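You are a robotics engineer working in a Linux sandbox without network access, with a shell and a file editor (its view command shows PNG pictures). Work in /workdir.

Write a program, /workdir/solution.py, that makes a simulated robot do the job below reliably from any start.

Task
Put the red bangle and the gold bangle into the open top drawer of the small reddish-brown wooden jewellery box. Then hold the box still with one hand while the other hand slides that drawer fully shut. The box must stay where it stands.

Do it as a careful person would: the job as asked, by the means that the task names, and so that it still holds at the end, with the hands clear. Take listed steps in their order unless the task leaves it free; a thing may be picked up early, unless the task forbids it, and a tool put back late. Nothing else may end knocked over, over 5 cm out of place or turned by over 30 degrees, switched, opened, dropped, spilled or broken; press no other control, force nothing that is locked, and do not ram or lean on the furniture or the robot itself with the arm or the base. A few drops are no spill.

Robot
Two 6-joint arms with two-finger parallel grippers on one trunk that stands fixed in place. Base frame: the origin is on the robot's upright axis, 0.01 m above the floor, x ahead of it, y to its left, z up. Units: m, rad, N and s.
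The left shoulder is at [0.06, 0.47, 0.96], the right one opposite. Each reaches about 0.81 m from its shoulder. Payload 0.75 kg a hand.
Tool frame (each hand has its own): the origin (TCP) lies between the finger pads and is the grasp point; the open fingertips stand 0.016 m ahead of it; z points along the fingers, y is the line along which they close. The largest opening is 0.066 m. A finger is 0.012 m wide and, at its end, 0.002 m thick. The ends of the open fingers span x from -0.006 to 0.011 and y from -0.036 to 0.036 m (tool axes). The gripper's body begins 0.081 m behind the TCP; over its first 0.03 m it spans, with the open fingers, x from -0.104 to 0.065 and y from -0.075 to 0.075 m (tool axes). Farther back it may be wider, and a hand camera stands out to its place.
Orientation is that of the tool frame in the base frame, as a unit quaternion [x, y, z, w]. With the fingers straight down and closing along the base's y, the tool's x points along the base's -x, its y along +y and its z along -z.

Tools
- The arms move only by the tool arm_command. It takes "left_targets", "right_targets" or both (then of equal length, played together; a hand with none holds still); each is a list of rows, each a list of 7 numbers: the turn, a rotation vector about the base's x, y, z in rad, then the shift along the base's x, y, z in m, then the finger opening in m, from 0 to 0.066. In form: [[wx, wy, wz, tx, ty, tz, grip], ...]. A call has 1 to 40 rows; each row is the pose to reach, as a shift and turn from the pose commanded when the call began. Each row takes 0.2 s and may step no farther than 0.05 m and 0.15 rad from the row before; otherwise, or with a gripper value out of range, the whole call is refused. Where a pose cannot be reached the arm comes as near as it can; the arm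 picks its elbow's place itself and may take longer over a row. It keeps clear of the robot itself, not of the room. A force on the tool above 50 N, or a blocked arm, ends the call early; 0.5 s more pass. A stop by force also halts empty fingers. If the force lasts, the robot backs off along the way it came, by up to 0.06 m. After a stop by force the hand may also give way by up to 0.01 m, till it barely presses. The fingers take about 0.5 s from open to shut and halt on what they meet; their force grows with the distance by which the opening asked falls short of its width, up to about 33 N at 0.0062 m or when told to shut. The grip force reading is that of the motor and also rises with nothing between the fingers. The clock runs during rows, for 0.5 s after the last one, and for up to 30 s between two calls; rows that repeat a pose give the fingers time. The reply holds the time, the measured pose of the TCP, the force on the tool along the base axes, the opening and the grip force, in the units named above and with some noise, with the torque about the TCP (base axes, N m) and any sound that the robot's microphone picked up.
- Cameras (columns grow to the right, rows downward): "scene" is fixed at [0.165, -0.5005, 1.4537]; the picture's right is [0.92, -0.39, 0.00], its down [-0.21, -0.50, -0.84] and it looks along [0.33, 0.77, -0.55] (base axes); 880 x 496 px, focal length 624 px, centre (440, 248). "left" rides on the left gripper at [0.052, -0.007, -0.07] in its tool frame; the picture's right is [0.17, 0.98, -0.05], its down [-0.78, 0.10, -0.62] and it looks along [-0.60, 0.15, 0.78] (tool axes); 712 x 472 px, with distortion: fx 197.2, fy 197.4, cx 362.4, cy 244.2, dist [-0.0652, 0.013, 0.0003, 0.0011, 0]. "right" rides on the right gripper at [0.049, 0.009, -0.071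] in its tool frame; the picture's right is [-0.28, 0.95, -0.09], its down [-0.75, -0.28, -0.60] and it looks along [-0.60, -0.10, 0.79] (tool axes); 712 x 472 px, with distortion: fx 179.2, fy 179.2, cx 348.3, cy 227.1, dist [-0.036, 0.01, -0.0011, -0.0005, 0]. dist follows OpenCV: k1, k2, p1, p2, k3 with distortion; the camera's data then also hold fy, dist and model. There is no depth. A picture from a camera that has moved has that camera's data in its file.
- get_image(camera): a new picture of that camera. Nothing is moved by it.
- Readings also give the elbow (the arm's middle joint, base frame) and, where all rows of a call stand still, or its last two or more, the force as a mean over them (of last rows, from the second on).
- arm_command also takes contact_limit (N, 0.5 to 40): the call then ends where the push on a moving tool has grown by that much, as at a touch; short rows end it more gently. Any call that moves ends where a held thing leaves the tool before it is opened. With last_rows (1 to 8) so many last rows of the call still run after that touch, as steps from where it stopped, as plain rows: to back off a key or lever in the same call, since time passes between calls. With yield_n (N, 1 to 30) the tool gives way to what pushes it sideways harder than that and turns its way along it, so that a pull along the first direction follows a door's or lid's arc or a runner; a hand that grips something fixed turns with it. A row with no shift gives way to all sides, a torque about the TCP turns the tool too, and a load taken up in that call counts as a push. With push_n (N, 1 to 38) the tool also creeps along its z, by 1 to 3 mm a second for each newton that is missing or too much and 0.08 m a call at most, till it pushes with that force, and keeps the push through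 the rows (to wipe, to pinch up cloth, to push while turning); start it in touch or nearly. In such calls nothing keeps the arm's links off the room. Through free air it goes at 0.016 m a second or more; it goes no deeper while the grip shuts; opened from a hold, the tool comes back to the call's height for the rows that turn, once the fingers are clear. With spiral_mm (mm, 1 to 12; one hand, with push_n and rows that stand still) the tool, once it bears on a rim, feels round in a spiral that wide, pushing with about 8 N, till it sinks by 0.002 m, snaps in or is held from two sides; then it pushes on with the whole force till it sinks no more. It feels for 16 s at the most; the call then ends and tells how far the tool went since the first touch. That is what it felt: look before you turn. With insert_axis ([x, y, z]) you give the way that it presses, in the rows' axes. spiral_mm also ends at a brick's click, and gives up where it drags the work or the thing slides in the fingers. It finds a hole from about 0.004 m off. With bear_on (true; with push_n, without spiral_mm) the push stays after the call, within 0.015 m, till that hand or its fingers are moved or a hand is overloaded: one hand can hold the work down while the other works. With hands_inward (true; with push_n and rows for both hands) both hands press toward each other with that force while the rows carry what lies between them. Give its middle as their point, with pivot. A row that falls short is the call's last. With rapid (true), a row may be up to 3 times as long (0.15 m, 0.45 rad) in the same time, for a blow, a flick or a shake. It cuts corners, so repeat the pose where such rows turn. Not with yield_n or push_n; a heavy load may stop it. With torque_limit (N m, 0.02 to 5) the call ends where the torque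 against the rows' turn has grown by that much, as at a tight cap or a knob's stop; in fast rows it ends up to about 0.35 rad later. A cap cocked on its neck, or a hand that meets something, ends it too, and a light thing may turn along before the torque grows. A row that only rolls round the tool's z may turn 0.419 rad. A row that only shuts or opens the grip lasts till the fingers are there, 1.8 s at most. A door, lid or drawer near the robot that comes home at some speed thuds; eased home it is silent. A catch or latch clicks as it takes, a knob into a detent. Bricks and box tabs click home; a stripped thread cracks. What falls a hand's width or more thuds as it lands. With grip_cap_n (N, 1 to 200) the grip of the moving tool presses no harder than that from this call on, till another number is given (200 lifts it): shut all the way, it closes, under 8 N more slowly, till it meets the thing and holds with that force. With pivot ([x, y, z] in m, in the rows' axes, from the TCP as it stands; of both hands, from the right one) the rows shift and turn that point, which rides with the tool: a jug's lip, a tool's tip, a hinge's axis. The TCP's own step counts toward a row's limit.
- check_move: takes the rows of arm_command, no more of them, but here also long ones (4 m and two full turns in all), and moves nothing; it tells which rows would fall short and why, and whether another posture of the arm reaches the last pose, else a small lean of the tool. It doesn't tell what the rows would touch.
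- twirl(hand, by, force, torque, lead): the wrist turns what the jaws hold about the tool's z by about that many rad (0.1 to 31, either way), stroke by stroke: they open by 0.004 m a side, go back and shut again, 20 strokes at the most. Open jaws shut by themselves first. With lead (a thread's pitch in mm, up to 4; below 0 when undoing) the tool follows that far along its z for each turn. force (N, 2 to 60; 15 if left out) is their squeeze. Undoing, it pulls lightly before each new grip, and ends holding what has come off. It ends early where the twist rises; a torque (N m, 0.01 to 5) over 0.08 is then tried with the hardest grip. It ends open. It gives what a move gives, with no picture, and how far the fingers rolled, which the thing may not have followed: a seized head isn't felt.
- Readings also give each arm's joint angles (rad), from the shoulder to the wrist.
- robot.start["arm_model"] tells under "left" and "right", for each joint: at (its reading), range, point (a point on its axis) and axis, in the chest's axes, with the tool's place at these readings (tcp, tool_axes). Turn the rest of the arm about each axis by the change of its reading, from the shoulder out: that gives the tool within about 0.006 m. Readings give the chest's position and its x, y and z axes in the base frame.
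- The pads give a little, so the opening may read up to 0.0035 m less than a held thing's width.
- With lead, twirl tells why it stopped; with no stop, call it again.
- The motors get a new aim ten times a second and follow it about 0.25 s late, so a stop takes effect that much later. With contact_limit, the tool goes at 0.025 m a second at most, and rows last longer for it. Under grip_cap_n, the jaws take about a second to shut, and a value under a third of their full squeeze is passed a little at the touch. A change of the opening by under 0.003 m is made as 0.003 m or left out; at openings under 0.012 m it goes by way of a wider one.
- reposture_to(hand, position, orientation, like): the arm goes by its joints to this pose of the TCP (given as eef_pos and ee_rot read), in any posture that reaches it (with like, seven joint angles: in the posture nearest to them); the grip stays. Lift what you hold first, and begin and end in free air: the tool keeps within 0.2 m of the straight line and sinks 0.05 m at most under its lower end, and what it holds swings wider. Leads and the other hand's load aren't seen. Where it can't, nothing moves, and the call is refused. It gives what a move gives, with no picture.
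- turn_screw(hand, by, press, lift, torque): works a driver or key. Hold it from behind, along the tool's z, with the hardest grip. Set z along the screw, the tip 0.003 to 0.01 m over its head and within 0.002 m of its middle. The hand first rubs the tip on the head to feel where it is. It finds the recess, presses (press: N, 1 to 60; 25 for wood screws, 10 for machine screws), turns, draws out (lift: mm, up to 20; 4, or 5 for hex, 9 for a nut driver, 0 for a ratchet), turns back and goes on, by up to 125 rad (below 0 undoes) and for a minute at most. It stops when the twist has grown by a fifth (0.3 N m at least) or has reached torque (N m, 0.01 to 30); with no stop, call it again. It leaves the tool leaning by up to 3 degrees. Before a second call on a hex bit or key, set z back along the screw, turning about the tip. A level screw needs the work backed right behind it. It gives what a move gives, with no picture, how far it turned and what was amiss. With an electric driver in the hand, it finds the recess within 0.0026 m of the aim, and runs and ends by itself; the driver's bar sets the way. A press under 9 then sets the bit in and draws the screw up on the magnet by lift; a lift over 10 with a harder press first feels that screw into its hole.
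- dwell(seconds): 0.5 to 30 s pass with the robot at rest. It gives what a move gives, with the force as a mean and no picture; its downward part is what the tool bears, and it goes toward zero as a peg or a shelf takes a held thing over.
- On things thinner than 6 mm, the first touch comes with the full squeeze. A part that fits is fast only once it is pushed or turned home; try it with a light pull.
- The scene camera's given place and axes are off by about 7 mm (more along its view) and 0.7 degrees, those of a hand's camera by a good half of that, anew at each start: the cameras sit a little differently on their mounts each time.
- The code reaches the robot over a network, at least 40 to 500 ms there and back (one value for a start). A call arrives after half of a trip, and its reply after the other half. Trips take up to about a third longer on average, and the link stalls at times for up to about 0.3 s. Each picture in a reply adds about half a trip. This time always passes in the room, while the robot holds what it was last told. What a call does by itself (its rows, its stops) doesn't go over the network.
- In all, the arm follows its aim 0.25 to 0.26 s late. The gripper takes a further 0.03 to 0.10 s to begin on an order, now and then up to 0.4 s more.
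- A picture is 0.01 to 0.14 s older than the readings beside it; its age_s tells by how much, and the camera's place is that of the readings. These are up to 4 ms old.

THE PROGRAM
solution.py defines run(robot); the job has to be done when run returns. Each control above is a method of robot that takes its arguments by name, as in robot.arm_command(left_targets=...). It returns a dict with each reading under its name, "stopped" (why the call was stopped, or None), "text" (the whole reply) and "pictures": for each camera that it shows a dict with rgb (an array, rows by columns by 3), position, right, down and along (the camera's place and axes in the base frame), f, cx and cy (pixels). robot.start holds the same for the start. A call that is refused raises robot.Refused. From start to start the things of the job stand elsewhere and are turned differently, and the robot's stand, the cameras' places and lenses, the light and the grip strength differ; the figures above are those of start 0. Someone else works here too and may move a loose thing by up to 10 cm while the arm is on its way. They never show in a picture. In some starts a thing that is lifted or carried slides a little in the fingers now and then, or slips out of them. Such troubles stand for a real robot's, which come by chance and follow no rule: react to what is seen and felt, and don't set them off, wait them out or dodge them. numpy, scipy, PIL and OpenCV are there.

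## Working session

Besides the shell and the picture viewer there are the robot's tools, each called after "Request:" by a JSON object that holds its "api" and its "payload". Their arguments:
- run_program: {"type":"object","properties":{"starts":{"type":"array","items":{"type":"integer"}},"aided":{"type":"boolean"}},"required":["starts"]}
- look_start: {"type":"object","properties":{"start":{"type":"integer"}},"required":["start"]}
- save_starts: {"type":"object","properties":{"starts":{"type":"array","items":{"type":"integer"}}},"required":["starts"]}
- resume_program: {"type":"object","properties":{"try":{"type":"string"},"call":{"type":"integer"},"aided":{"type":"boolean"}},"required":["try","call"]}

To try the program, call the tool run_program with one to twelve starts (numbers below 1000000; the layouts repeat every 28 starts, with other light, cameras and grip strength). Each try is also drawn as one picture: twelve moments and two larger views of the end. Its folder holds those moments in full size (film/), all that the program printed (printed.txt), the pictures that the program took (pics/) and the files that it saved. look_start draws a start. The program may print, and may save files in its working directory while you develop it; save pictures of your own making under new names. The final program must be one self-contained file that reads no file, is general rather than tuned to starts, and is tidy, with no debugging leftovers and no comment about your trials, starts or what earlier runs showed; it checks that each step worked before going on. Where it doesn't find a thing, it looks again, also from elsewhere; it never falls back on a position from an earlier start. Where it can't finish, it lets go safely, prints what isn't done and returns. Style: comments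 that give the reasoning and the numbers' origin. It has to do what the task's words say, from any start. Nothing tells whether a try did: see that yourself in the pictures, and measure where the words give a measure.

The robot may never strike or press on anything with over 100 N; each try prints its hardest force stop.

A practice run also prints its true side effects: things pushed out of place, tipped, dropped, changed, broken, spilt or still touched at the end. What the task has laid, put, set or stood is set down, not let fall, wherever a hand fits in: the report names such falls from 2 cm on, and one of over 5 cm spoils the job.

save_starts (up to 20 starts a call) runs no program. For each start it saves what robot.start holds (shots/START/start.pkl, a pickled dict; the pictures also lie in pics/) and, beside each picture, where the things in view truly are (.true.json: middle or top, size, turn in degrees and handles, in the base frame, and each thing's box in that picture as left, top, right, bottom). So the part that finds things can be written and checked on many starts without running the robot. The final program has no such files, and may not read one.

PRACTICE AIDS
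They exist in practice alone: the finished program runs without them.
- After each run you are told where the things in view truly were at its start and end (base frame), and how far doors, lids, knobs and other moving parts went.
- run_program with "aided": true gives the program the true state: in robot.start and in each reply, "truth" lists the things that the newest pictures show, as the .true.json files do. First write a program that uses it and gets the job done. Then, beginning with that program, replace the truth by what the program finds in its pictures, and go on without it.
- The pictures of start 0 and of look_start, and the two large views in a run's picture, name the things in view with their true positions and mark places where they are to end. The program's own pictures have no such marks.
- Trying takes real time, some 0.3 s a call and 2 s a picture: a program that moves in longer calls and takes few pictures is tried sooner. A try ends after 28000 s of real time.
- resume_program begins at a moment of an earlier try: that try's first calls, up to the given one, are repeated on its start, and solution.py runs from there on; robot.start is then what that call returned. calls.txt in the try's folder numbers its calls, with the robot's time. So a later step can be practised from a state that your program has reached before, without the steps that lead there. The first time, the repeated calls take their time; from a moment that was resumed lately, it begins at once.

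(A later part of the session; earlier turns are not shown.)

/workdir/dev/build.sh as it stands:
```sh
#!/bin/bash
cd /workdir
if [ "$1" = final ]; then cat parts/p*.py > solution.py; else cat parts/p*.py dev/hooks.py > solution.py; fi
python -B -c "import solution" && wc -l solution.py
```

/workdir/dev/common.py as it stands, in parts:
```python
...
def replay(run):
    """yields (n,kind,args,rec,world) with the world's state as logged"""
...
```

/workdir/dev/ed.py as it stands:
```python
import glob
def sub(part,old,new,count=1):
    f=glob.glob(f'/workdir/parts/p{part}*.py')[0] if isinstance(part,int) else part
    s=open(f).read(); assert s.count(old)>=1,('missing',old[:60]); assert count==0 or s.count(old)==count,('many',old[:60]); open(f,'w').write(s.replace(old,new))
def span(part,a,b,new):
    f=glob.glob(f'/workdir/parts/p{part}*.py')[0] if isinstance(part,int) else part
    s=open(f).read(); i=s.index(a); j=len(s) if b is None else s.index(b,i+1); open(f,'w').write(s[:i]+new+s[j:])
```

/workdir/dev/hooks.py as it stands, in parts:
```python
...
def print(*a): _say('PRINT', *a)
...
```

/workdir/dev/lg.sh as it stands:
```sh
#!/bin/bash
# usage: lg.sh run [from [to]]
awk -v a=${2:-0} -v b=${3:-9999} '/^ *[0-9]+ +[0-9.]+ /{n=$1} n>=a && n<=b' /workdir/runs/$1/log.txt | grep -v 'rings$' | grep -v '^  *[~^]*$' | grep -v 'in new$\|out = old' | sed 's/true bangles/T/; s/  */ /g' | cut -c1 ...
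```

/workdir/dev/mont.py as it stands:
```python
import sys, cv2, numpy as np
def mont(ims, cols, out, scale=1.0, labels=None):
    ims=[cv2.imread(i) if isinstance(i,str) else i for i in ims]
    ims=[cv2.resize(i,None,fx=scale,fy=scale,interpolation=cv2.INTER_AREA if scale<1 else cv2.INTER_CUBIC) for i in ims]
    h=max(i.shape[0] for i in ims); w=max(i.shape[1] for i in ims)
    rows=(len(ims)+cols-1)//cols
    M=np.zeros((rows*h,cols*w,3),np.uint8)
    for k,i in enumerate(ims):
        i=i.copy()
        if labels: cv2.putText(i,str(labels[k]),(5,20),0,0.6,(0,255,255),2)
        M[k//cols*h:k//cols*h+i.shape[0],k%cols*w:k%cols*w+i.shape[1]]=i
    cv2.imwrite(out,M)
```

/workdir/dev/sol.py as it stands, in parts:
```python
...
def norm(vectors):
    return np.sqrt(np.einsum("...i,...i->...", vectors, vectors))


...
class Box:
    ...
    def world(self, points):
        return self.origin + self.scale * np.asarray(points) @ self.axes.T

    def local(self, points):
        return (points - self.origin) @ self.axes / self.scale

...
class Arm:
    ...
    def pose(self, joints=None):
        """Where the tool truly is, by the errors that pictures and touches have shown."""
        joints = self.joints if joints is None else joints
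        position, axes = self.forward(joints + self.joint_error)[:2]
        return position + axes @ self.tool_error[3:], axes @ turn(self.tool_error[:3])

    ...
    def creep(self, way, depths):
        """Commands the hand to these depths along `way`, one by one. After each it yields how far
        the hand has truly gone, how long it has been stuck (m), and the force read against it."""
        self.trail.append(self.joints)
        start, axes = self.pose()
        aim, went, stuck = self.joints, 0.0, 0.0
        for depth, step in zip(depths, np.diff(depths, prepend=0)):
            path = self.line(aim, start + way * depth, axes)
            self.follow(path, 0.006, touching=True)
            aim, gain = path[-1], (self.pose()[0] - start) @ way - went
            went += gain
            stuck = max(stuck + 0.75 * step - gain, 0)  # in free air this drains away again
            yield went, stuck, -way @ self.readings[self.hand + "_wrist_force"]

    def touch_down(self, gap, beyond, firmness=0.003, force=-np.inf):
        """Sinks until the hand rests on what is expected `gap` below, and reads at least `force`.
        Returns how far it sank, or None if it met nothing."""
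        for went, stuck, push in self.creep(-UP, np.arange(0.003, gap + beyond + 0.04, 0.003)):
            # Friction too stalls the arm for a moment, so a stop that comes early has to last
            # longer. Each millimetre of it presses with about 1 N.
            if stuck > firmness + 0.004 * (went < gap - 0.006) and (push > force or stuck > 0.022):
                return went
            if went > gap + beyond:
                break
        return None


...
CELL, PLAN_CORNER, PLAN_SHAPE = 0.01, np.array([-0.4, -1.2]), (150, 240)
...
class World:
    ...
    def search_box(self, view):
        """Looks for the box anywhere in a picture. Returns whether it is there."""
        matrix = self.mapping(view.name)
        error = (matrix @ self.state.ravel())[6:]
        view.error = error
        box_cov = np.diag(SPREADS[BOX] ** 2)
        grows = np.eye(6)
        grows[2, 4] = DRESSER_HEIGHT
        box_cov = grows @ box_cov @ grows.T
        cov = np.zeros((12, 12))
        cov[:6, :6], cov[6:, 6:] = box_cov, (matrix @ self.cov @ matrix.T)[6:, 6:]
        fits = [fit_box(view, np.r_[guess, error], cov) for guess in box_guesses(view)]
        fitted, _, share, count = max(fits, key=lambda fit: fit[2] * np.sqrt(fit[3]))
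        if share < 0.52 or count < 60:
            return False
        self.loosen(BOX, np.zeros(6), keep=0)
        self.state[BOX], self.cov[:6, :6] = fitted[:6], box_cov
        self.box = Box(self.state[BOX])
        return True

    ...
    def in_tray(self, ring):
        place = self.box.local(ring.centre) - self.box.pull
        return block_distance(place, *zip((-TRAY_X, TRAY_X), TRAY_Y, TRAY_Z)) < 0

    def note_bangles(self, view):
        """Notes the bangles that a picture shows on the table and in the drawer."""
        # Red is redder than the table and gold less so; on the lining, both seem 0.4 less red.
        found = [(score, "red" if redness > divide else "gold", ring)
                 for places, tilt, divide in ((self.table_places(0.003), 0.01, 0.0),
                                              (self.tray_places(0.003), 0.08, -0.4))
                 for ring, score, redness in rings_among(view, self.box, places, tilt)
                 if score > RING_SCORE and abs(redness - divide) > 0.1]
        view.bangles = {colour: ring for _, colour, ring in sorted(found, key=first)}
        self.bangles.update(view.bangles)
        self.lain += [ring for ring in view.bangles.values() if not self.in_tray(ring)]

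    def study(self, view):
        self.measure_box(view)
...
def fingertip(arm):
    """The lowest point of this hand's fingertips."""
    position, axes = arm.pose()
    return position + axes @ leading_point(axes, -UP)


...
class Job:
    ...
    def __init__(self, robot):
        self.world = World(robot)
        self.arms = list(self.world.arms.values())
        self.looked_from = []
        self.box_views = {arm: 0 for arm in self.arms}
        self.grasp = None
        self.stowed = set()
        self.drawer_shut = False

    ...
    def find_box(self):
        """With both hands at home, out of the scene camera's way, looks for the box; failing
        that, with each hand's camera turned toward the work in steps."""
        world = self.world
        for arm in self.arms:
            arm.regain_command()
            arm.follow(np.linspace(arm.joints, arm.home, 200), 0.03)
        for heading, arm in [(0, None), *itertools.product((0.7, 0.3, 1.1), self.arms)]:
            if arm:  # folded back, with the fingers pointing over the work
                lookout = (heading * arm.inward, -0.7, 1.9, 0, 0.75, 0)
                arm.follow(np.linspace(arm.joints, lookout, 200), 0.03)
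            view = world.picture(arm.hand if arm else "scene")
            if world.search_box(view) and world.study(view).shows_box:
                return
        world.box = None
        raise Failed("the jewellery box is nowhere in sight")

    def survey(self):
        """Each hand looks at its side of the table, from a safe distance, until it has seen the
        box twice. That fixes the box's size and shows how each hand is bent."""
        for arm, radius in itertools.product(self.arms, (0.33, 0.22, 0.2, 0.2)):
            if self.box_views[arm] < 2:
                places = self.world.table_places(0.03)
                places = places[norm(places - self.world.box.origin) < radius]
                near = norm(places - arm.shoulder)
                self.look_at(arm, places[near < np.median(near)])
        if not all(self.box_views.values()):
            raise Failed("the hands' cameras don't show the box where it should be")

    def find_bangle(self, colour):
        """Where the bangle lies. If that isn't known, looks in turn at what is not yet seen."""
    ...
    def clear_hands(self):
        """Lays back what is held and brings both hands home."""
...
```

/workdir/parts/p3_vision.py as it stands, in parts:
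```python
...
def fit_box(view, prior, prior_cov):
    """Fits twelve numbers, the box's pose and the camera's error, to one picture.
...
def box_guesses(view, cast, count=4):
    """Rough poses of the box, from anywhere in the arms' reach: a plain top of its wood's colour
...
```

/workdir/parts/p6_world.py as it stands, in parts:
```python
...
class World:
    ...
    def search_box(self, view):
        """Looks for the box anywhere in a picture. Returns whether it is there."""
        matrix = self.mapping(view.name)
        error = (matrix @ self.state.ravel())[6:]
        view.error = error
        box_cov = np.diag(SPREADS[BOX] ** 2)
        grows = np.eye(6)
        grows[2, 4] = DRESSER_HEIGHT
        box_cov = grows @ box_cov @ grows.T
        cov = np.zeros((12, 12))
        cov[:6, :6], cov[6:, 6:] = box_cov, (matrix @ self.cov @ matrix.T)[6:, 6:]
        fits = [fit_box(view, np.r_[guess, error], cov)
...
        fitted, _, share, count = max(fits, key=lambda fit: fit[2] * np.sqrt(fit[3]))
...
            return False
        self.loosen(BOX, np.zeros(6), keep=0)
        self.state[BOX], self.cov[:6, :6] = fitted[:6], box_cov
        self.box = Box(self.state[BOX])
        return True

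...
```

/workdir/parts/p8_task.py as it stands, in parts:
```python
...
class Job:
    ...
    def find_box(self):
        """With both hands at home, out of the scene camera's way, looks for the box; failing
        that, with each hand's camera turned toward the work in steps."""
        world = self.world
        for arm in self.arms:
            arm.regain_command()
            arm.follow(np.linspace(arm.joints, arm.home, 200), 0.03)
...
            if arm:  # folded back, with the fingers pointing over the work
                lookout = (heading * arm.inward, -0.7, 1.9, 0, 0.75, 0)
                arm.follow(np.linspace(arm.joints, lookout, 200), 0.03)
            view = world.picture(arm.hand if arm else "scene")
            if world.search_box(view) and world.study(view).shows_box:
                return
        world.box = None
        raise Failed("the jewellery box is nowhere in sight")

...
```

```bash
cd /workdir && grep -n "box_guesses" parts/* && python - <<'E'
import sys; sys.path.insert(0,'dev')
from ed import *
sub(6,'''        fits = [fit_box(view, np.r_[guess, error], cov) for guess in box_guesses(view)]
''','''        fits = [fit_box(view, np.r_[guess, error], cov)
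                for cast in (-0.15, 0, 0.15, 0.3) for guess in box_guesses(view, cast)]
''')
sub(6,'''        if share < 0.52 or count < 60:
''','''        if share < 0.52 or count < 110:  # the whole outline has about 200 points
''')
sub(6,'''        self.lain += [ring for ring in view.bangles.values() if not self.in_tray(ring)]
''','''        self.lain += [ring for ring in view.bangles.values() if not self.in_tray(ring)
                      and all(norm(ring.centre - old.centre) > CELL for old in self.lain)]
''')
sub(8,'''        self.looked_from = []
''','''        self.looked_from = []
        self.lookouts = itertools.cycle([(0, None), *itertools.product((0.7, 0.3, 1.1), self.arms)])
''')
sub(8,'''        for heading, arm in [(0, None), *itertools.product((0.7, 0.3, 1.1), self.arms)]:
''','''        for heading, arm in itertools.islice(self.lookouts, 7):
''')
sub(8,'''        if not all(self.box_views.values()):
            raise''','''        if not all(self.box_views.values()):
            self.clear_hands()
            self.world.box = None
            raise''')
E
W=400 dev/lg.sh 008_start21 | grep -A12 shut_drawer | cut -c1-520; W=400 dev/lg.sh 008_start3 | grep -A6 shut_drawer | grep feel
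```

```text
parts/p3_vision.py:206:def box_guesses(view, cast, count=4):
parts/p6_world.py:150:        fits = [fit_box(view, np.r_[guess, error], cov) for guess in box_guesses(view)]
122 196.5 == shut_drawer
123 202.2 travel right [-0 -1 0] q [-0.00 -0.20 1.43 -0.00 1.92 -0.00] bias [3 1 -5 3 2 3] open 0.0168
125 210.4 travel left [2 3 1] q [-1.01 1.10 0.31 0.04 0.39 1.57] bias [4 5 -5 -11 -3 7] open 0.0
126 210.4 view left ok 0.65 49 boxerr [-0.7 -3.1 0.8 0.1 -0.2 1.4] cam [-0.8 -0.1 -2.0 8.7 3.5 -6.0] T [-37 -80 150]t0 [36 -76 150]t0
127 212.0 glide left [2 -1 2] F [2 -1 4]
140 223.5 feel left exp 14.5 went 12.4 4.4/0.0/6 10.9/0.0/4 10.3/2.8/3 12.0/3.4/4 11.6/6.0/6 11.6/8.2/6 12.1/10.0/7 11.2/13.1/7 12.6/14.1/7 12.8/16.1/7 11.4/19.8/8 12.2/21.2/9 12.4/23.3/9 
142 235.1 travel right [-0 1 1] q [1.23 -0.18 2.41 -1.76 1.06 -1.69] bias [1 1 -1 -0 2 -1] open 0.0
143 235.1 view right ok 0.61 117 boxerr [-1.3 -1.9 2.0 0.2 -0.2 1.2] cam [-0.4 -2.1 0.4 -11.8 0.6 2.1] T [-36 -80 149]t0 [37 -76 149]t0
144 236.4 glide right [-1 -0 -1] F [-7 -9 -0]
159 250.8 push right 119.2 11.3/0.0/9 22.0/0.0/9 32.9/0.0/9 44.6/0.0/9 55.8/0.0/10 66.3/0.0/10 76.8/0.0/10 88.6/0.0/11 99.4/0.0/12 110.4/0.0/11 111.6/0.0/10 113.3/0.0/13 115.5/0.0/11 115.7/0.9/14 116.5/1.3/22 
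160 254.4 back right [1 1 0] open 0.0
161 257.6 back left [2 2 -1] open 0.0
163 266.2 travel left [2 -1 1] q [0.01 -0.20 1.43 -0.01 1.91 0.01] bias [-2 0 2 -2 -1 -2] open 0.0
103 180.8 feel left exp 10.3 went 8.9 2.2/0.0/7 4.7/0.0/6 9.0/0.0/6 9.0/2.2/12 9.2/4.3/8 9.5/6.2/16 9.2/8.8/16 9.7/10.5/17 9.8/12.7/18 9.1/15.6/20 9.8/17.2/22 10.3/18.9/22 8.9/22.5/22 
```

```bash
cd /workdir && python - <<'E'
import sys; sys.path.insert(0,'dev')
from ed import *
sub(5,"gap + beyond + 0.04, 0.003","gap + beyond + 0.05, 0.003")
sub(5,"stuck > 0.022","stuck > 0.032")
sub(5,"Each millimetre of it presses with about 1 N.","Each millimetre of it presses with about 1 N, at full stretch with 0.25 N.")
E
dev/build.sh
```

```text
1837 solution.py
```

Request:
{"api": "run_program", "payload": {"starts": [1,19,6,7,8,9,12,13], "aided": true}}

```text
start 1: the program ran to its end; ended at 470 s after 166 calls; force stops 0; side effects: none; picture: runs/011_start1/film.png
truly, at the start (base frame, m): bangle middle [0.439, 0.154, 0.846], turned -71.0 degrees; jewels drawer4 top [0.577, 0.054, 1.004], turned -32.0 degrees; bangle middle [0.696, -0.169, 0.846], turned 73.0 degrees; jewelry chest middle [0.631, 0.14, 0.947], turned -32.0 degrees; jewelry chest top drawer middle [0.567, 0.037, 1.011], slid to 0.099 (shut 0.0, open 0.108); alarm clock middle [0.557, 0.361, 0.922], turned -24.0 degrees
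truly, at the end (base frame, m): bangle middle [0.55, 0.088, 1.008], turned -62.0 degrees; jewels drawer4 top [0.578, 0.058, 1.004], turned -32.0 degrees; bangle middle [0.696, -0.169, 0.846], turned 73.0 degrees; jewelry chest middle [0.63, 0.14, 0.947], turned -32.0 degrees; jewelry chest top drawer middle [0.568, 0.042, 1.011], slid to 0.0939 (shut 0.0, open 0.108)
truly, parts that move: jewelry chest top drawer slides from 0 (shut) to 108 (open) mm: 99 at the start, 93.9 to 99 on the way, 93.9 at the end; jewelry chest third drawer slides from 0 (shut) to 108 (open) mm: 0 at the start, 0 to 0 on the way, 0 at the end; jewelry chest second drawer slides from 0 (shut) to 108 (open) mm: 0 at the start, 0 to 0 on the way, 0 at the end; jewelry chest bottom drawer slides from 0 (shut) to 108 (open) mm: 0 at the start, 0 to 0 on the way, 0 at the end; bureau top left drawer slides from 0 (shut) to 349 (open) mm: 0 at the start, 0 to 0 on the way, 0 at the end; bureau top centre drawer slides from 0 (shut) to 349 (open) mm: 0 at the start, 0 to 0 on the way, 0 at the end

start 19: the program ran to its end; ended at 262 s after 154 calls; force stops 0; side effects: none; picture: runs/011_start19/film.png
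truly, at the start (base frame, m): bangle middle [0.472, -0.149, 0.748], turned 55.0 degrees; jewels drawer4 top [0.426, -0.294, 0.887], turned -93.0 degrees; bangle middle [0.448, -0.478, 0.748], turned 116.0 degrees; jewelry chest middle [0.522, -0.299, 0.837], turned -93.0 degrees; jewelry chest top drawer middle [0.409, -0.293, 0.894], slid to 0.093 (shut 0.0, open 0.095); finger ring middle [0.39, -0.33, 0.89], turned -90.0 degrees; jewelry chest third drawer middle [0.502, -0.298, 0.852], slid to 0.0 (shut 0.0, open 0.095); jewelry chest second drawer middle [0.502, -0.298, 0.811], slid to 0.0 (shut 0.0, open 0.095)
truly, at the end (base frame, m): bangle middle [0.541, -0.265, 0.891], turned 121.0 degrees; jewels drawer4 top [0.521, -0.3, 0.887], turned -93.0 degrees; bangle middle [0.536, -0.338, 0.891], turned 78.0 degrees; jewelry chest middle [0.524, -0.3, 0.837], turned -93.0 degrees; jewelry chest top drawer middle [0.504, -0.299, 0.894], slid to 0.0 (shut 0.0, open 0.095)
truly, parts that move: jewelry chest top drawer slides from 0 (shut) to 95 (open) mm: 93 at the start, -0 to 93 on the way, 0 at the end; jewelry chest third drawer slides from 0 (shut) to 95 (open) mm: 0 at the start, 0 to 0 on the way, 0 at the end; jewelry chest second drawer slides from 0 (shut) to 95 (open) mm: 0 at the start, 0 to 0 on the way, 0 at the end; jewelry chest bottom drawer slides from 0 (shut) to 95 (open) mm: 0 at the start, 0 to 0 on the way, 0 at the end; bureau top left drawer slides from 0 (shut) to 307 (open) mm: 0 at the start, 0 to 0 on the way, 0 at the end; bureau top centre drawer slides from 0 (shut) to 307 (open) mm: 0 at the start, 0 to 0 on the way, 0 at the end

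start 6: the program ran to its end; ended at 212 s after 133 calls; force stops 0; side effects: none; picture: runs/011_start6/film.png
truly, at the start (base frame, m): bangle middle [0.285, 0.143, 0.778], turned 173.0 degrees; jewels drawer4 top [0.471, -0.117, 0.923], turned -38.0 degrees; bangle middle [0.629, -0.207, 0.778], turned 93.0 degrees; jewelry chest middle [0.533, -0.038, 0.871], turned -38.0 degrees; jewelry chest top drawer middle [0.46, -0.131, 0.93], slid to 0.0974 (shut 0.0, open 0.1); finger ring middle [0.4, -0.115, 0.926], turned -38.0 degrees; finger ring middle [0.438, -0.144, 0.926], turned -39.0 degrees; finger ring middle [0.48, -0.17, 0.926], turned -35.0 degrees; jewelry chest third drawer middle [0.52, -0.054, 0.887], slid to 0.0 (shut 0.0, open 0.1); jewelry chest second drawer middle [0.52, -0.054, 0.844], slid to 0.0 (shut 0.0, open 0.1); jewelry chest bottom drawer middle [0.52, -0.054, 0.8], slid to 0.0 (shut 0.0, open 0.1)
truly, at the end (base frame, m): bangle middle [0.575, -0.051, 0.927], turned 142.0 degrees; bangle middle [0.513, -0.003, 0.927], turned 79.0 degrees; jewelry chest middle [0.535, -0.039, 0.871], turned -37.0 degrees; jewelry chest top drawer middle [0.523, -0.056, 0.93], slid to 0.0 (shut 0.0, open 0.1)
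truly, parts that move: jewelry chest top drawer slides from 0 (shut) to 100 (open) mm: 97.4 at the start, -0 to 97.4 on the way, 0 at the end; jewelry chest third drawer slides from 0 (shut) to 100 (open) mm: 0 at the start, 0 to 0 on the way, 0 at the end; jewelry chest second drawer slides from 0 (shut) to 100 (open) mm: 0 at the start, 0 to 0 on the way, 0 at the end; jewelry chest bottom drawer slides from 0 (shut) to 100 (open) mm: 0 at the start, 0 to 0 on the way, 0 at the end; bureau top left drawer slides from 0 (shut) to 322 (open) mm: 0 at the start, 0 to 0 on the way, 0 at the end; bureau top centre drawer slides from 0 (shut) to 322 (open) mm: 0 at the start, 0 to 0 on the way, 0 at the end

start 7: the program ran to its end; ended at 208 s after 139 calls; force stops 0; side effects: none; picture: runs/011_start7/film.png
truly, at the start (base frame, m): bangle middle [0.354, 0.121, 0.748], turned -89.0 degrees; jewels drawer4 top [0.546, -0.057, 0.888], turned 1.0 degrees; bangle middle [0.592, -0.198, 0.748], turned 11.0 degrees; jewelry chest middle [0.544, 0.037, 0.838], turned 1.0 degrees; jewelry chest top drawer middle [0.546, -0.074, 0.895], slid to 0.0916 (shut 0.0, open 0.096); finger ring middle [0.492, -0.099, 0.891], turned 1.0 degrees; finger ring middle [0.538, -0.097, 0.891], turned 0.0 degrees; jewelry chest third drawer middle [0.545, 0.017, 0.853], slid to 0.0 (shut 0.0, open 0.096); finger ring middle [0.585, -0.091, 0.891], turned 4.0 degrees; jewelry chest second drawer middle [0.545, 0.017, 0.812], slid to 0.0 (shut 0.0, open 0.096); alarm clock middle [0.537, 0.187, 0.816], turned -84.0 degrees; jewelry chest bottom drawer middle [0.545, 0.017, 0.77], slid to 0.0 (shut 0.0, open 0.096)
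truly, at the end (base frame, m): jewels drawer4 top [0.546, 0.031, 0.888], turned 2.0 degrees; jewelry chest middle [0.546, 0.033, 0.838], turned 2.0 degrees; jewelry chest top drawer middle [0.547, 0.014, 0.895], slid to 0.0 (shut 0.0, open 0.096)
truly, parts that move: jewelry chest top drawer slides from 0 (shut) to 96 (open) mm: 91.6 at the start, -0 to 91.6 on the way, 0 at the end; jewelry chest third drawer slides from 0 (shut) to 96 (open) mm: 0 at the start, 0 to 0.3 on the way, 0.3 at the end; jewelry chest second drawer slides from 0 (shut) to 96 (open) mm: 0 at the start, 0 to 1.3 on the way, 1.2 at the end; jewelry chest bottom drawer slides from 0 (shut) to 96 (open) mm: 0 at the start, 0 to 2.3 on the way, 2.1 at the end; bureau top left drawer slides from 0 (shut) to 310 (open) mm: 0 at the start, 0 to 0 on the way, 0 at the end; bureau middle left drawer slides from 0 (shut) to 310 (open) mm: 0 at the start, 0 to 0 on the way, 0 at the end; bureau top centre drawer slides from 0 (shut) to 310 (open) mm: 0 at the start, 0 to 0 on the way, 0 at the end

start 8: the program ran to its end; ended at 232 s after 133 calls; force stops 0; side effects: none; picture: runs/011_start8/film.png
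truly, at the start (base frame, m): bangle middle [0.369, 0.156, 0.777], turned 64.0 degrees; jewels drawer4 top [0.548, 0.013, 0.922], turned -46.0 degrees; bangle middle [0.667, -0.157, 0.777], turned 10.0 degrees; jewelry chest middle [0.62, 0.083, 0.871], turned -46.0 degrees; jewelry chest top drawer middle [0.536, 0.001, 0.929], slid to 0.0969 (shut 0.0, open 0.099); finger ring middle [0.479, 0.024, 0.925], turned -45.0 degrees; finger ring middle [0.512, -0.009, 0.925], turned -47.0 degrees; jewelry chest third drawer middle [0.605, 0.069, 0.886], slid to 0.0 (shut 0.0, open 0.099)
truly, at the end (base frame, m): bangle middle [0.657, 0.067, 0.926], turned 48.0 degrees; bangle middle [0.603, 0.117, 0.926], turned 26.0 degrees; jewelry chest middle [0.62, 0.083, 0.871], turned -46.0 degrees; jewelry chest top drawer middle [0.605, 0.069, 0.929], slid to 0.0 (shut 0.0, open 0.099)
truly, parts that move: jewelry chest top drawer slides from 0 (shut) to 99 (open) mm: 96.9 at the start, -0 to 96.9 on the way, 0 at the end; jewelry chest third drawer slides from 0 (shut) to 99 (open) mm: 0 at the start, 0 to 0 on the way, 0 at the end; jewelry chest second drawer slides from 0 (shut) to 99 (open) mm: 0 at the start, 0 to 0 on the way, 0 at the end; jewelry chest bottom drawer slides from 0 (shut) to 99 (open) mm: 0 at the start, 0 to 0 on the way, 0 at the end; bureau top left drawer slides from 0 (shut) to 320 (open) mm: 0 at the start, 0 to 0 on the way, 0 at the end; bureau middle left drawer slides from 0 (shut) to 320 (open) mm: 0 at the start, 0 to 0 on the way, 0 at the end; bureau top centre drawer slides from 0 (shut) to 320 (open) mm: 0 at the start, 0 to 0 on the way, 0 at the end

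start 9: the program ran to its end; ended at 214 s after 134 calls; force stops 0; side effects: none; picture: runs/011_start9/film.png
truly, at the start (base frame, m): bangle middle [0.33, 0.165, 0.778], turned -9.0 degrees; jewels drawer4 top [0.518, 0.018, 0.923], turned -41.0 degrees; bangle middle [0.596, -0.127, 0.778], turned -65.0 degrees; jewelry chest middle [0.583, 0.093, 0.871], turned -41.0 degrees; jewelry chest top drawer middle [0.506, 0.004, 0.93], slid to 0.0971 (shut 0.0, open 0.099); finger ring middle [0.525, -0.035, 0.926], turned -38.0 degrees; jewelry chest third drawer middle [0.57, 0.078, 0.887], slid to 0.0 (shut 0.0, open 0.099); jewelry chest second drawer middle [0.57, 0.078, 0.844], slid to 0.0 (shut 0.0, open 0.099)
truly, at the end (base frame, m): bangle middle [0.564, 0.129, 0.927], turned 7.0 degrees; bangle middle [0.619, 0.076, 0.927], turned -66.0 degrees; jewelry chest middle [0.584, 0.093, 0.871], turned -41.0 degrees; jewelry chest top drawer middle [0.57, 0.077, 0.93], slid to 0.0 (shut 0.0, open 0.099)
truly, parts that move: jewelry chest top drawer slides from 0 (shut) to 99 (open) mm: 97.1 at the start, -0 to 97.1 on the way, 0 at the end; jewelry chest third drawer slides from 0 (shut) to 99 (open) mm: 0 at the start, 0 to 0 on the way, 0 at the end; jewelry chest second drawer slides from 0 (shut) to 99 (open) mm: 0 at the start, 0 to 0 on the way, 0 at the end; jewelry chest bottom drawer slides from 0 (shut) to 99 (open) mm: 0 at the start, 0 to 0 on the way, 0 at the end; bureau top left drawer slides from 0 (shut) to 321 (open) mm: 0 at the start, 0 to 0 on the way, 0 at the end; bureau top centre drawer slides from 0 (shut) to 321 (open) mm: 0 at the start, 0 to 0 on the way, 0 at the end

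start 12: the program ran to its end; ended at 260 s after 149 calls; force stops 0; side effects: none; picture: runs/011_start12/film.png
truly, at the start (base frame, m): bangle middle [0.355, 0.182, 0.858], turned -86.0 degrees; jewels drawer4 top [0.463, -0.038, 1.016], turned -43.0 degrees; bangle middle [0.651, -0.154, 0.858], turned -106.0 degrees; jewelry chest middle [0.537, 0.042, 0.959], turned -43.0 degrees; jewelry chest top drawer middle [0.45, -0.052, 1.023], slid to 0.1057 (shut 0.0, open 0.108); alarm clock middle [0.622, 0.332, 0.934], turned -57.0 degrees; finger ring middle [0.469, -0.096, 1.019], turned -40.0 degrees; finger ring middle [0.426, -0.065, 1.019], turned -44.0 degrees
truly, at the end (base frame, m): bangle middle [0.582, 0.028, 1.02], turned -109.0 degrees; bangle middle [0.52, 0.082, 1.02], turned -94.0 degrees; jewelry chest middle [0.537, 0.042, 0.959], turned -43.0 degrees; jewelry chest top drawer middle [0.522, 0.026, 1.023], slid to 0.0 (shut 0.0, open 0.108); finger ring middle [0.458, 0.047, 1.019], turned -42.0 degrees
truly, parts that move: jewelry chest top drawer slides from 0 (shut) to 108 (open) mm: 105.7 at the start, -0 to 105.7 on the way, 0 at the end; jewelry chest second drawer slides from 0 (shut) to 108 (open) mm: 0 at the start, 0 to 0 on the way, 0 at the end; jewelry chest bottom drawer slides from 0 (shut) to 108 (open) mm: 0 at the start, 0 to 0 on the way, 0 at the end; jewelry chest third drawer slides from 0 (shut) to 108 (open) mm: 0 at the start, 0 to 0 on the way, 0 at the end; bureau top left drawer slides from 0 (shut) to 349 (open) mm: 0 at the start, 0 to 0 on the way, 0 at the end; bureau top centre drawer slides from 0 (shut) to 349 (open) mm: 0 at the start, 0 to 0 on the way, 0 at the end

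start 13: the program ran to its end; ended at 275 s after 173 calls; force stops 0; side effects: none; picture: runs/011_start13/film.png
truly, at the start (base frame, m): bangle middle [0.371, 0.093, 0.733], turned -165.0 degrees; jewels drawer4 top [0.545, -0.053, 0.871], turned -38.0 degrees; bangle middle [0.559, -0.128, 0.733], turned -38.0 degrees; jewelry chest middle [0.605, 0.023, 0.822], turned -38.0 degrees; jewelry chest top drawer middle [0.534, -0.066, 0.878], slid to 0.0941 (shut 0.0, open 0.094); jewelry chest third drawer middle [0.592, 0.008, 0.837], slid to 0.0 (shut 0.0, open 0.094); jewelry chest second drawer middle [0.592, 0.008, 0.796], slid to 0.0 (shut 0.0, open 0.094)
truly, at the end (base frame, m): bangle middle [0.582, 0.048, 0.875], turned -37.0 degrees; jewelry chest middle [0.605, 0.023, 0.822], turned -38.0 degrees; jewelry chest top drawer middle [0.593, 0.007, 0.878], slid to 0.0 (shut 0.0, open 0.094)
truly, parts that move: jewelry chest top drawer slides from 0 (shut) to 94 (open) mm: 94.1 at the start, -0 to 94.1 on the way, 0 at the end; jewelry chest third drawer slides from 0 (shut) to 94 (open) mm: 0 at the start, 0 to 0 on the way, 0 at the end; jewelry chest second drawer slides from 0 (shut) to 94 (open) mm: 0 at the start, 0 to 0 on the way, 0 at the end; jewelry chest bottom drawer slides from 0 (shut) to 94 (open) mm: 0 at the start, 0 to 0 on the way, 0 at the end; bureau top left drawer slides from 0 (shut) to 305 (open) mm: 0 at the start, 0 to 0 on the way, 0 at the end; bureau middle left drawer slides from 0 (shut) to 305 (open) mm: 0 at the start, 0 to 0 on the way, 0 at the end; bureau top centre drawer slides from 0 (shut) to 305 (open) mm: 0 at the start, 0 to 0 on the way, 0 at the end
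```

```bash
cd /workdir && cat > dev/ov.sh <<'E'
#!/bin/bash
for d in /workdir/runs/$1_start*; do r=$(basename $d); echo "$r: $(W=130 /workdir/dev/lg.sh $r | grep 'PRINT\|!!\|REFUSED' | sed 's/PRINT //; s/Trouble: //' | tr '\n' '|')"; done
E
chmod +x dev/ov.sh; ls runs | tail -12; dev/ov.sh 011; W=330 dev/lg.sh 011_start7 | grep -A14 shut_drawer
```

```text
008_start19
008_start2
008_start21
008_start3
011_start1
011_start12
011_start13
011_start19
011_start6
011_start7
011_start8
011_start9
011_start1: 111 286.0 the hand did not get hold of the gold bangle|131 354.5 no hand can take the gold bangle to the drawer|133 362.3 no hand can take the gold bangle to the drawer|134 362.3 no hand can take the gold bangle to the drawer|162 451.1 no hand can take the gold bangle to the drawer|164 460.8 no hand can take the gold bangle to the drawer|165 460.8 no hand can take the gold bangle to the drawer|166 460.8 no hand can take the gold bangle to the drawer|166 460.8 Not done: the gold bangle is not in the drawer; the drawer is not shut|
011_start12:  21 48.7 something is in the right hand's way|149 260.0 Done.|
011_start13: 131 207.3 the drawer is not seen to be shut|173 274.9 Done.|
011_start19: 154 261.5 Done.|
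011_start6: 133 212.2 Done.|
011_start7: 139 207.9 Done.|
011_start8: 133 231.6 Done.|
011_start9: 134 213.5 Done.|
 89 128.5 == shut_drawer
 90 135.6 travel right [-0 1 3] q [1.30 -0.20 1.43 0.00 1.90 0.00] bias [-0 0 5 3 -3 -2] open 0.017
 91 141.3 travel left [-1 0 -2] q [-0.65 0.95 0.67 -0.42 0.94 -0.16] bias [-1 3 -3 0 -3 -0] open 0.0
 92 141.3 view left ok 0.65 67 boxerr [0.4 6.1 -0.5 -0.1 -2.1 2.8] cam [1.5 -1.3 3.3 -2.5 8.6 0.2] T [44 -83 154]t0 [-38 -84 154]t0
 93 142.6 glide left [0 -2 -0] F [-2 3 4]
110 155.9 feel left exp 11.6 went 11.8 4.0/0.0/4 8.0/0.0/5 8.3/1.9/6 12.0/0.4/6 12.0/2.7/11 11.6/5.3/14 12.0/7.2/14 11.9/9.6/15 12.2/11.5/16 11.4/14.6/18 11.8/16.4/18 11.4/19.1/20 11.7/21.0/20 11.7/23.2/21 11.9/25.3/20 12.3/27.2/22 11.8/29.9/26 
112 164.4 travel right [-1 -2 -1] q [0.39 0.60 1.83 1.93 0.72 1.54] bias [1 2 0 -0 -1 7] open 0.0
113 164.4 view right ok 0.70 118 boxerr [-1.9 8.8 -0.2 -1.2 -2.1 2.0] cam [0.4 0.7 -1.4 2.1 -0.0 4.1] T [48 -87 154]t0 [-35 -88 154]t0
114 165.8 glide right [-1 -0 -2] F [-11 -7 3]
132 181.7 push right 100.4 10.0/0.0/7 19.4/0.0/9 30.4/0.0/8 40.7/0.0/9 50.8/0.0/8 62.2/0.0/10 71.9/0.0/9 80.5/0.0/10 91.4/0.0/11 92.9/0.0/11 94.1/0.0/11 94.1/1.1/12 94.1/2.2/14 94.3/3.1/14 94.3/4.3/16 94.3/5.3/17 94.3/6.5/17 94.5/7.5/19 
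133 185.3 back right [2 -0 -1] open 0.0
134 188.2 back left [2 2 2] open 0.0
135 193.8 travel left [-0 -0 1] q [-1.30 -0.20 1.44 -0.01 1.90 0.00] bias [-4 0 6 2 -5 -2] open 0.0
137 203.4 travel right [-4 -0 -0] q [0.85 0.58 0.97 -0.10 1.13 -1.10] bias [-0 4 -5 3 3 1] open 0.0
138 203.4 view right ok 0.73 85 boxerr [-1.7 8.5 -0.3 -0.7 -2.0 0.9] cam [-1.3 -1.7 -1.3 -5.3 3.3 4.2] T [46 6 154]t0 [-36 5 154]t0
```

```bash
cd /workdir && cat > dev/t_hold.py <<'E'
from common import *
for run in sorted(glob.glob('runs/'+sys.argv[1])):
    run=os.path.basename(run); txt=open(f'runs/{run}/log.txt').read().split('\n')
    i=[k for k,l in enumerate(txt) if '== shut_drawer' in l]
    if not i: continue
    g=[int(l.split()[0]) for l in txt[i[0]:] if ' glide ' in l][0]; f=[int(l.split()[0]) for l in txt[i[0]:] if ' feel ' in l][0]
    hand=[l.split()[3] for l in txt[i[0]:] if ' feel ' in l][0]
    tb=[]; 
    for n,kind,k,r,w in replay(run):
        a=w.arms[hand]
        if kind=='follow' and n==g: F0=np.array(a.readings[hand+'_wrist_force']); p0=a.pose()[0]
        if kind=='follow' and n==f:
            F=np.array(a.readings[hand+'_wrist_force']); dq=r['aim']-r['joints']; q=a.joints; dp=a.pose()[0]-p0; ax=w.box.axes; top=w.box.local(fingertip(a))
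        if kind=='view' and n>=g-1: tb.append(r['tb'])
    print(run[4:],hand[0],'q',q[1:5].round(1),'F(box)',(F@ax).round(),'dp',(dp@ax*1e3).round(),'dq',(dq*1e3).round(),'at',(top[:2]*1e3).round(),'moved',*[np.r_[(t-tb[0])[:3]@ax*1e3,(t-tb[0])[3]*57].round() for t in tb[1:3]])
E
python dev/t_hold.py '0[01][781]*' | sed 's/\. / /g; s/\.\]/]/g; s/  */ /g'
```

```text
start11 r q [0.4 1.4 0.1 1.3] F(box) [-1 5 26] dp [-0 1 -9] dq [ -0 22 12 0 -10 1] at [ 1 -33] moved [0 0 0 0] [0 0 0 0]
start4 l q [ 0.7 0.9 -0.4 0.9] F(box) [-1 2 13] dp [ 2 0 -12] dq [ 0 37 14 13 10 3] at [-77 -54] moved [0 0 0 0] [0 0 0 0]
start5 l q [ 0.7 0.9 -0 0.7] F(box) [19 1 25] dp [ 4 2 -8] dq [-1 27 25 -7 16 4] at [-74 -32] moved [0 0 0 0] [0 0 0 0]
start0 l q [ 0.8 0.9 -0.3 1 ] F(box) [10 3 23] dp [ 4 0 -5] dq [-2 33 17 9 -0 0] at [ 30 -33] moved [ 3 -1 0 1] [ 4 -1 0 1]Traceback (most recent call last):
  File "/workdir/dev/t_hold.py", line 6, in <module>
    g=[int(l.split()[0]) for l in txt[i[0]:] if ' glide ' in l][0]; f=[int(l.split()[0]) for l in txt[i[0]:] if ' feel ' in l][0]
      ~~~~~~~~~~~~~~~~~~~~~~~~~~~~~~~~~~~~~~~~~~~~~~~~~~~~~~~~~^^^
IndexError: list index out of range
```

```bash
cd /workdir && W=190 dev/lg.sh 011_start1 0 80
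```

```text
 0 0.0 == find_box
 5 7.7 view scene ok 0.81 201 boxerr [11.3 5.3 -5.4 -0.2 -1.3 -1.1] cam [0.1 -0.1 0.2 0.1 0.1 -0.2] T [-162 -93 9]t0 [196 -218 9]t0
 5 7.7 rings [-154 -85 3] 0.97/0.91 [203 -210 4] 0.95/-0.49 [320 51 4] 0.46/-0.19 [375 41 4] 0.46/-0.18
 5 7.7 rings [32 -61 144] 0.45/0.08 [46 -62 145] 0.47/-0.05 [44 -98 146] 0.40/0.23
 6 14.3 travel left [-1 1 0][2 -1 0][1 -1 -2] q [-0.70 -0.05 1.71 -0.15 1.03 0.03] bias [3 -1 0 -2 -1 -0] open 0.066
 7 14.3 view left ok 0.57 164 boxerr [6.8 -7.7 -3.0 -0.1 -1.8 -2.2] cam [-0.9 0.4 0.8 2.3 3.6 -0.1] T [-166 -80 6]t0 [193 -207 6]t0
 7 14.3 rings [-171 -79 4] 0.97/0.98 [179 -207 3] 0.67/0.04 [-127 -339 4] 0.44/-0.03 [-177 113 5] 0.42/0.00
 7 14.3 rings [6 -84 151] 0.42/-0.28 [47 -101 151] 0.42/-0.08 [-2 -98 151] 0.40/-0.30
 8 17.3 travel left [-1 1 2] q [-0.94 0.21 1.22 0.32 1.19 -1.20] bias [2 1 2 1 -4 -2] open 0.066
 9 17.3 view left ok 0.64 173 boxerr [2.8 -8.0 -2.7 -0.0 -1.9 -2.4] cam [0.5 -0.9 1.3 0.1 -1.0 3.4] T [-163 -78 6]t0 [196 -205 6]t0
 9 17.3 rings [-162 -81 4] 0.95/1.17 [186 -211 4] 0.83/-0.05 [-169 168 4] 0.40/0.05
 9 17.3 rings [46 -82 145] 0.50/0.06 [-11 -67 145] 0.44/-0.39 [33 -82 150] 0.41/0.05
 10 21.8 travel left [-0 0 0] q [-1.30 -0.20 1.44 0.00 1.90 0.00] bias [3 1 3 -0 -5 -2] open 0.066
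 11 26.1 travel right [-3 1 -1] q [0.67 0.38 1.13 0.37 0.94 0.62] bias [2 4 -6 -1 1 4] open 0.066
 12 26.1 view right ok 0.72 176 boxerr [2.3 -8.6 -0.4 -0.1 -1.8 -2.1] cam [2.4 -1.2 -7.2 -0.6 -4.3 4.5] T [-163 -78 4]t0 [196 -204 4]t0
 12 26.1 rings [-213 132 3] 0.44/0.02 [-113 150 4] 0.43/0.01 [-169 167 3] 0.40/0.02 [426 50 5] 0.40/-0.11
 13 29.5 travel right [-0 0 -1] q [0.48 0.53 0.98 0.38 1.03 -0.70] bias [2 3 -4 -0 -2 1] open 0.066
 14 29.5 view right ok 0.79 131 boxerr [2.4 -7.4 0.2 0.1 -1.7 -2.1] cam [1.9 1.7 -7.6 4.9 -1.2 5.6] T [-163 -78 3]t0 [196 -205 3]t0
 14 29.5 rings [-155 -84 4] 0.97/0.90 [196 -212 4] 0.84/-0.28
 14 29.5 rings [49 -63 146] 0.56/-0.29 [25 -62 151] 0.47/0.09 [5 -62 159] 0.54/0.27
 14 29.5 plan red left cost 1.1 up [0.60 0.00 -0.80] out [0 0 50]
 15 38.6 travel right [0 0 1] q [1.30 -0.20 1.44 -0.00 1.89 0.00] bias [0 6 -3 1 1 -1] open 0.066
 16 43.4 travel left [0 2 -1] q [-0.93 0.55 1.56 0.73 0.65 1.84] bias [1 1 0 2 -4 2] open 0.036
 17 43.4 view left NO 0.42 12 boxerr [2.4 -7.4 0.2 0.1 -1.7 -2.1] cam [0.3 0.3 1.2 4.2 -2.9 -0.7] T [-163 -78 3]t0 [196 -205 3]t0 [-45 -12 23]t0
 17 43.4 rings [-161 -67 4] 0.77/1.19 [-10 -312 4] 0.42/-0.09 [-12 -294 4] 0.41/0.04
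 17 43.4 plan red left cost 1.1 up [0.60 0.00 -0.80] out [0 0 50]
 18 48.7 travel left [1 1 0] q [-0.89 0.52 1.62 0.74 0.61 1.87] bias [-1 2 -1 0 2 -3] open 0.036
 19 48.7 view left NO 0.37 14 boxerr [2.4 -7.4 0.2 0.1 -1.7 -2.1] cam [0.3 0.3 1.2 4.0 -3.0 -0.7] T [-163 -78 3]t0 [196 -205 3]t0
 19 48.7 rings [-162 -67 4] 0.87/1.23 [-88 -336 4] 0.48/0.03 [25 -332 3] 0.48/-0.07 [-28 -285 4] 0.43/-0.05
 20 50.5 glide left [0 -1 2] F [2 -1 6]
 21 50.5 view left NO 0.00 0 boxerr [2.4 -7.4 0.2 0.1 -1.7 -2.1] cam [0.2 0.3 1.2 4.0 -2.8 -0.8] T [-163 -78 3]t0 [196 -205 3]t0
 21 50.5 rings [-162 -66 4] 0.88/1.26 [-107 -309 4] 0.54/-0.05 [3 -297 4] 0.47/-0.08 [-73 -288 4] 0.45/-0.09
 22 52.0 glide left [-0 -2 -1] F [-1 -1 5]
 22 52.0 == pinch red
 27 56.1 feel left exp 11.7 went 10.5 4.7/0.0/5 8.4/0.0/5 10.3/0.4/6 11.1/1.8/8 10.5/4.7/11 
 29 57.9 grip left 0.017 0.0171 0.4
 31 59.7 feel left exp 1.0 went 0.6 [-0 -0 -0][-5 4 5]-0.0/2.3/8 0.6/3.9/13 
 33 61.5 grip left 0 0.0069 32.7
 33 61.5 touched gap 0.3
 34 61.5 view left NO 0.00 0 boxerr [2.4 -7.5 0.3 0.1 -1.8 -2.1] cam [0.2 0.2 1.2 3.7 -2.7 -0.7] T [-164 -72 3]t0 [196 -205 3]t0
 34 61.5 held [0.5 -32.2 12.7] -> [0.8 -35.9 11.6] tilt 0 at [-162 -62 6] score 0.82/1.26 open 0.0069
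 35 64.0 back left [-0 -0 -0][-2 1 8][-1 2 -1] open 0.0069
 35 64.0 == put_in red
 36 69.1 travel left [-2 -0 -1] q [-0.94 0.82 0.56 0.56 1.10 2.20] bias [0 2 -1 2 -2 -2] open 0.0069
 37 69.1 view left ok 0.66 58 boxerr [3.7 -4.0 0.1 0.2 -1.8 -1.6] cam [-0.8 0.8 -0.7 -0.2 6.3 1.8] T [-41 -133 221]t13 [196 -209 4]t0
 37 69.1 held [0.8 -35.9 11.6] -> [2.2 -35.8 15.6] tilt 6 at [-34 -128 218] score 0.76/0.39 open 0.0069
 38 70.5 travel left [-1 -1 -1] q [-0.95 0.93 0.36 0.64 1.28 2.10] bias [1 8 -13 2 5 1] open 0.0069
 39 70.5 view left ok 0.57 62 boxerr [3.7 -3.6 0.7 0.3 -1.7 -1.6] cam [-1.2 1.0 -0.8 -0.5 7.2 -2.1] T [-46 -122 225]t14 [196 -210 3]t0
 39 70.5 held [2.2 -35.8 15.6] -> [3.6 -35.4 16.3] tilt 7 at [-40 -118 225] score 0.80/0.40 open 0.0069
 39 70.5 lay tilt 50 tip 9 [-39 -77 167]
 40 72.1 glide left [2 0 1] F [20 -29 10]
 41 74.1 glide left [0 1 -0] F [17 -25 4]
 42 75.3 glide left [-0 -1 -0] F [18 -24 4]
 43 76.5 glide left [0 0 1] F [16 -22 3]
 48 80.8 feel left exp 5.7 went 10.5 1.0/1.3/3 4.8/0.0/4 9.6/0.0/3 11.2/0.6/1 10.5/3.6/9 
 50 82.8 grip left 0.017 0.0165 0.0
 51 86.0 back left [0 -1 0][14 -19 6][-1 -1 -1] open 0.0168
 52 86.0 view left ok 0.69 66 boxerr [4.3 -3.0 0.4 0.1 -1.7 2.0] cam [-0.9 1.1 -0.8 -0.1 7.6 -2.4] T [-42 -79 152]t0 [197 -209 3]t0
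 52 86.0 rings [201 -217 4] 0.87/-0.30 [321 56 4] 0.47/-0.13 [278 51 4] 0.42/-0.17 [378 -27 5] 0.41/-0.08
 52 86.0 rings [-38 -81 152] 0.77/0.47 [-37 -69 150] 0.58/0.09 [49 -83 143] 0.56/-0.15 [15 -82 145] 0.47/0.11
 52 86.0 plan gold right cost 1.4 up [-0.71 0.00 -0.71] out [0 0 50]
 53 99.5 travel left [-0 -0 4] q [-1.30 -0.20 1.42 -0.00 1.91 0.01] bias [2 3 -0 1 -1 0] open 0.0168
 55 107.7 travel right [1 -1 0] q [0.50 1.00 0.81 -0.14 0.53 0.36] bias [3 7 -7 -6 6 8] open 0.036
 56 107.7 view right NO 0.54 30 boxerr [4.3 -3.0 0.4 0.1 -1.7 2.0] cam [1.9 0.5 -7.8 0.8 0.1 6.2] T [-42 -79 152]t0 [197 -209 3]t0
 56 107.7 rings [194 -216 1] 0.76/-0.00 [296 13 4] 0.49/-0.05 [282 3 5] 0.48/-0.07 [328 -2 4] 0.45/-0.00
 58 115.9 travel right [1 1 2] q [1.30 -0.19 1.43 -0.00 1.91 0.01] bias [3 3 1 -4 1 2] open 0.036
 59 121.4 travel left [1 1 -1] q [-1.06 0.41 1.15 0.33 1.00 -2.57] bias [0 1 2 2 -5 -3] open 0.0168
 60 121.4 view left ok 0.68 84 boxerr [4.9 -2.5 0.1 -0.1 -1.7 1.6] cam [1.2 -0.1 0.9 2.6 3.7 0.8] T [-42 -80 153]t0 [198 -209 4]t0
 60 121.4 rings [194 -212 4] 0.88/-0.27 [317 -54 4] 0.44/0.05 [-174 168 4] 0.42/0.10 [210 -216 4] 0.43/0.04
 60 121.4 plan gold right cost 1.4 up [-0.71 0.00 -0.71] out [0 0 50]
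 61 134.6 travel left [0 -1 0] q [-1.30 -0.20 1.44 0.00 1.89 -0.01] bias [3 1 2 1 -1 2] open 0.0168
 63 141.9 travel right [-2 -1 -2] q [0.47 0.99 0.84 0.14 0.54 -0.03] bias [3 3 0 -2 -6 1] open 0.036
 64 141.9 view right NO 0.45 22 boxerr [4.9 -2.5 0.1 -0.1 -1.7 1.6] cam [2.0 0.6 -7.6 1.2 0.4 6.6] T [-42 -80 153]t0 [198 -209 4]t0
 64 141.9 rings [194 -214 2] 0.79/-0.05 [338 81 4] 0.59/-0.04 [319 25 4] 0.59/0.02 [299 66 4] 0.58/0.01
 66 149.8 travel right [1 2 0] q [1.30 -0.19 1.44 -0.00 1.89 0.01] bias [3 0 3 0 -3 -2] open 0.036
 67 153.0 travel left [0 1 -3] q [-1.13 0.29 1.17 0.53 1.31 -0.76] bias [1 1 -2 1 -1 -1] open 0.0168
 68 153.0 view left ok 0.58 100 boxerr [4.9 -2.4 0.2 -0.2 -1.7 1.1] cam [-0.3 -1.8 0.9 -1.8 1.2 -0.6] T [-42 -80 153]t0 [198 -209 3]t0
 68 153.0 rings [194 -212 3] 0.91/-0.15 [17 -331 4] 0.42/-0.06 [53 -338 3] 0.42/0.02 [13 -357 4] 0.42/-0.03
 68 153.0 rings [-34 -78 148] 0.67/0.64 [-47 -83 154] 0.63/0.63 [-25 -67 150] 0.61/0.25
 68 153.0 plan gold right cost 1.4 up [-0.71 0.00 -0.71] out [0 0 50]
 69 164.0 travel left [0 -2 2] q [-1.31 -0.20 1.43 0.01 1.90 -0.01] bias [5 -1 3 -2 -0 3] open 0.0168
 71 171.4 travel right [-3 -0 -2] q [0.47 0.98 0.86 0.14 0.52 -0.04] bias [2 5 -9 -0 3 1] open 0.036
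 72 171.4 view right NO 0.47 22 boxerr [4.9 -2.4 0.2 -0.2 -1.7 1.1] cam [2.0 0.6 -7.6 1.0 0.6 6.5] T [-42 -80 153]t0 [198 -209 3]t0
 72 171.4 rings [195 -213 2] 0.79/-0.08 [310 34 4] 0.62/0.00 [332 80 4] 0.55/-0.02 [299 52 4] 0.56/0.01
 74 179.4 travel right [2 1 2] q [1.29 -0.19 1.43 0.00 1.90 0.00] bias [6 2 -3 -0 2 1] open 0.036
 75 183.2 travel left [-0 3 0] q [-0.74 0.20 1.49 -0.01 0.75 0.93] bias [1 1 2 3 -6 -3] open 0.0168
 76 183.2 view left ok 0.67 99 boxerr [4.3 -1.5 0.3 -0.0 -1.7 1.4] cam [0.0 0.0 1.6 1.3 3.4 1.3] T [-41 -81 153]t0 [198 -210 3]t0
 76 183.2 rings [35 -270 3] 0.50/0.15 [-209 -306 4] 0.51/0.03 [-190 -309 3] 0.52/0.05 [-197 -268 4] 0.49/-0.04
 76 183.2 rings [-41 -93 151] 0.48/0.18 [-25 -62 154] 0.61/0.41 [-34 -108 150] 0.52/-0.05 [-32 -76 153] 0.56/0.17
 77 186.5 travel left [-1 -1 -0] q [-0.93 -0.18 1.81 0.47 0.88 -0.59] bias [3 -0 3 3 -7 -4] open 0.0168
 78 186.5 view left ok 0.56 73 boxerr [4.1 -1.2 0.1 0.0 -1.6 1.3] cam [-0.2 -1.3 1.6 -1.5 3.0 1.1] T [-41 -81 153]t0 [198 -210 4]t0
 78 186.5 rings [186 -210 4] 0.69/0.02 [260 -213 4] 0.44/-0.21 [-49 -348 4] 0.44/-0.05 [208 -214 4] 0.45/-0.12
 79 190.7 travel left [3 1 0] q [-0.77 0.63 0.62 0.10 1.44 -1.62] bias [0 -2 7 2 -7 -5] open 0.0168
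 80 190.7 view left ok 0.68 121 boxerr [3.4 -0.9 0.1 0.0 -1.7 1.2] cam [0.6 -1.6 -0.1 -0.0 0.5 1.7] T [-40 -81 153]t0 [199 -210 4]t0
 80 190.7 rings [368 54 4] 0.49/-0.12 [368 -34 4] 0.47/-0.13 [388 60 3] 0.43/-0.08 [350 -18 3] 0.45/-0.28
 80 190.7 rings [-37 -80 150] 0.91/0.54 [-48 -90 153] 0.70/0.23 [-34 -66 146] 0.63/0.44 [19 -81 146] 0.47/0.25
```

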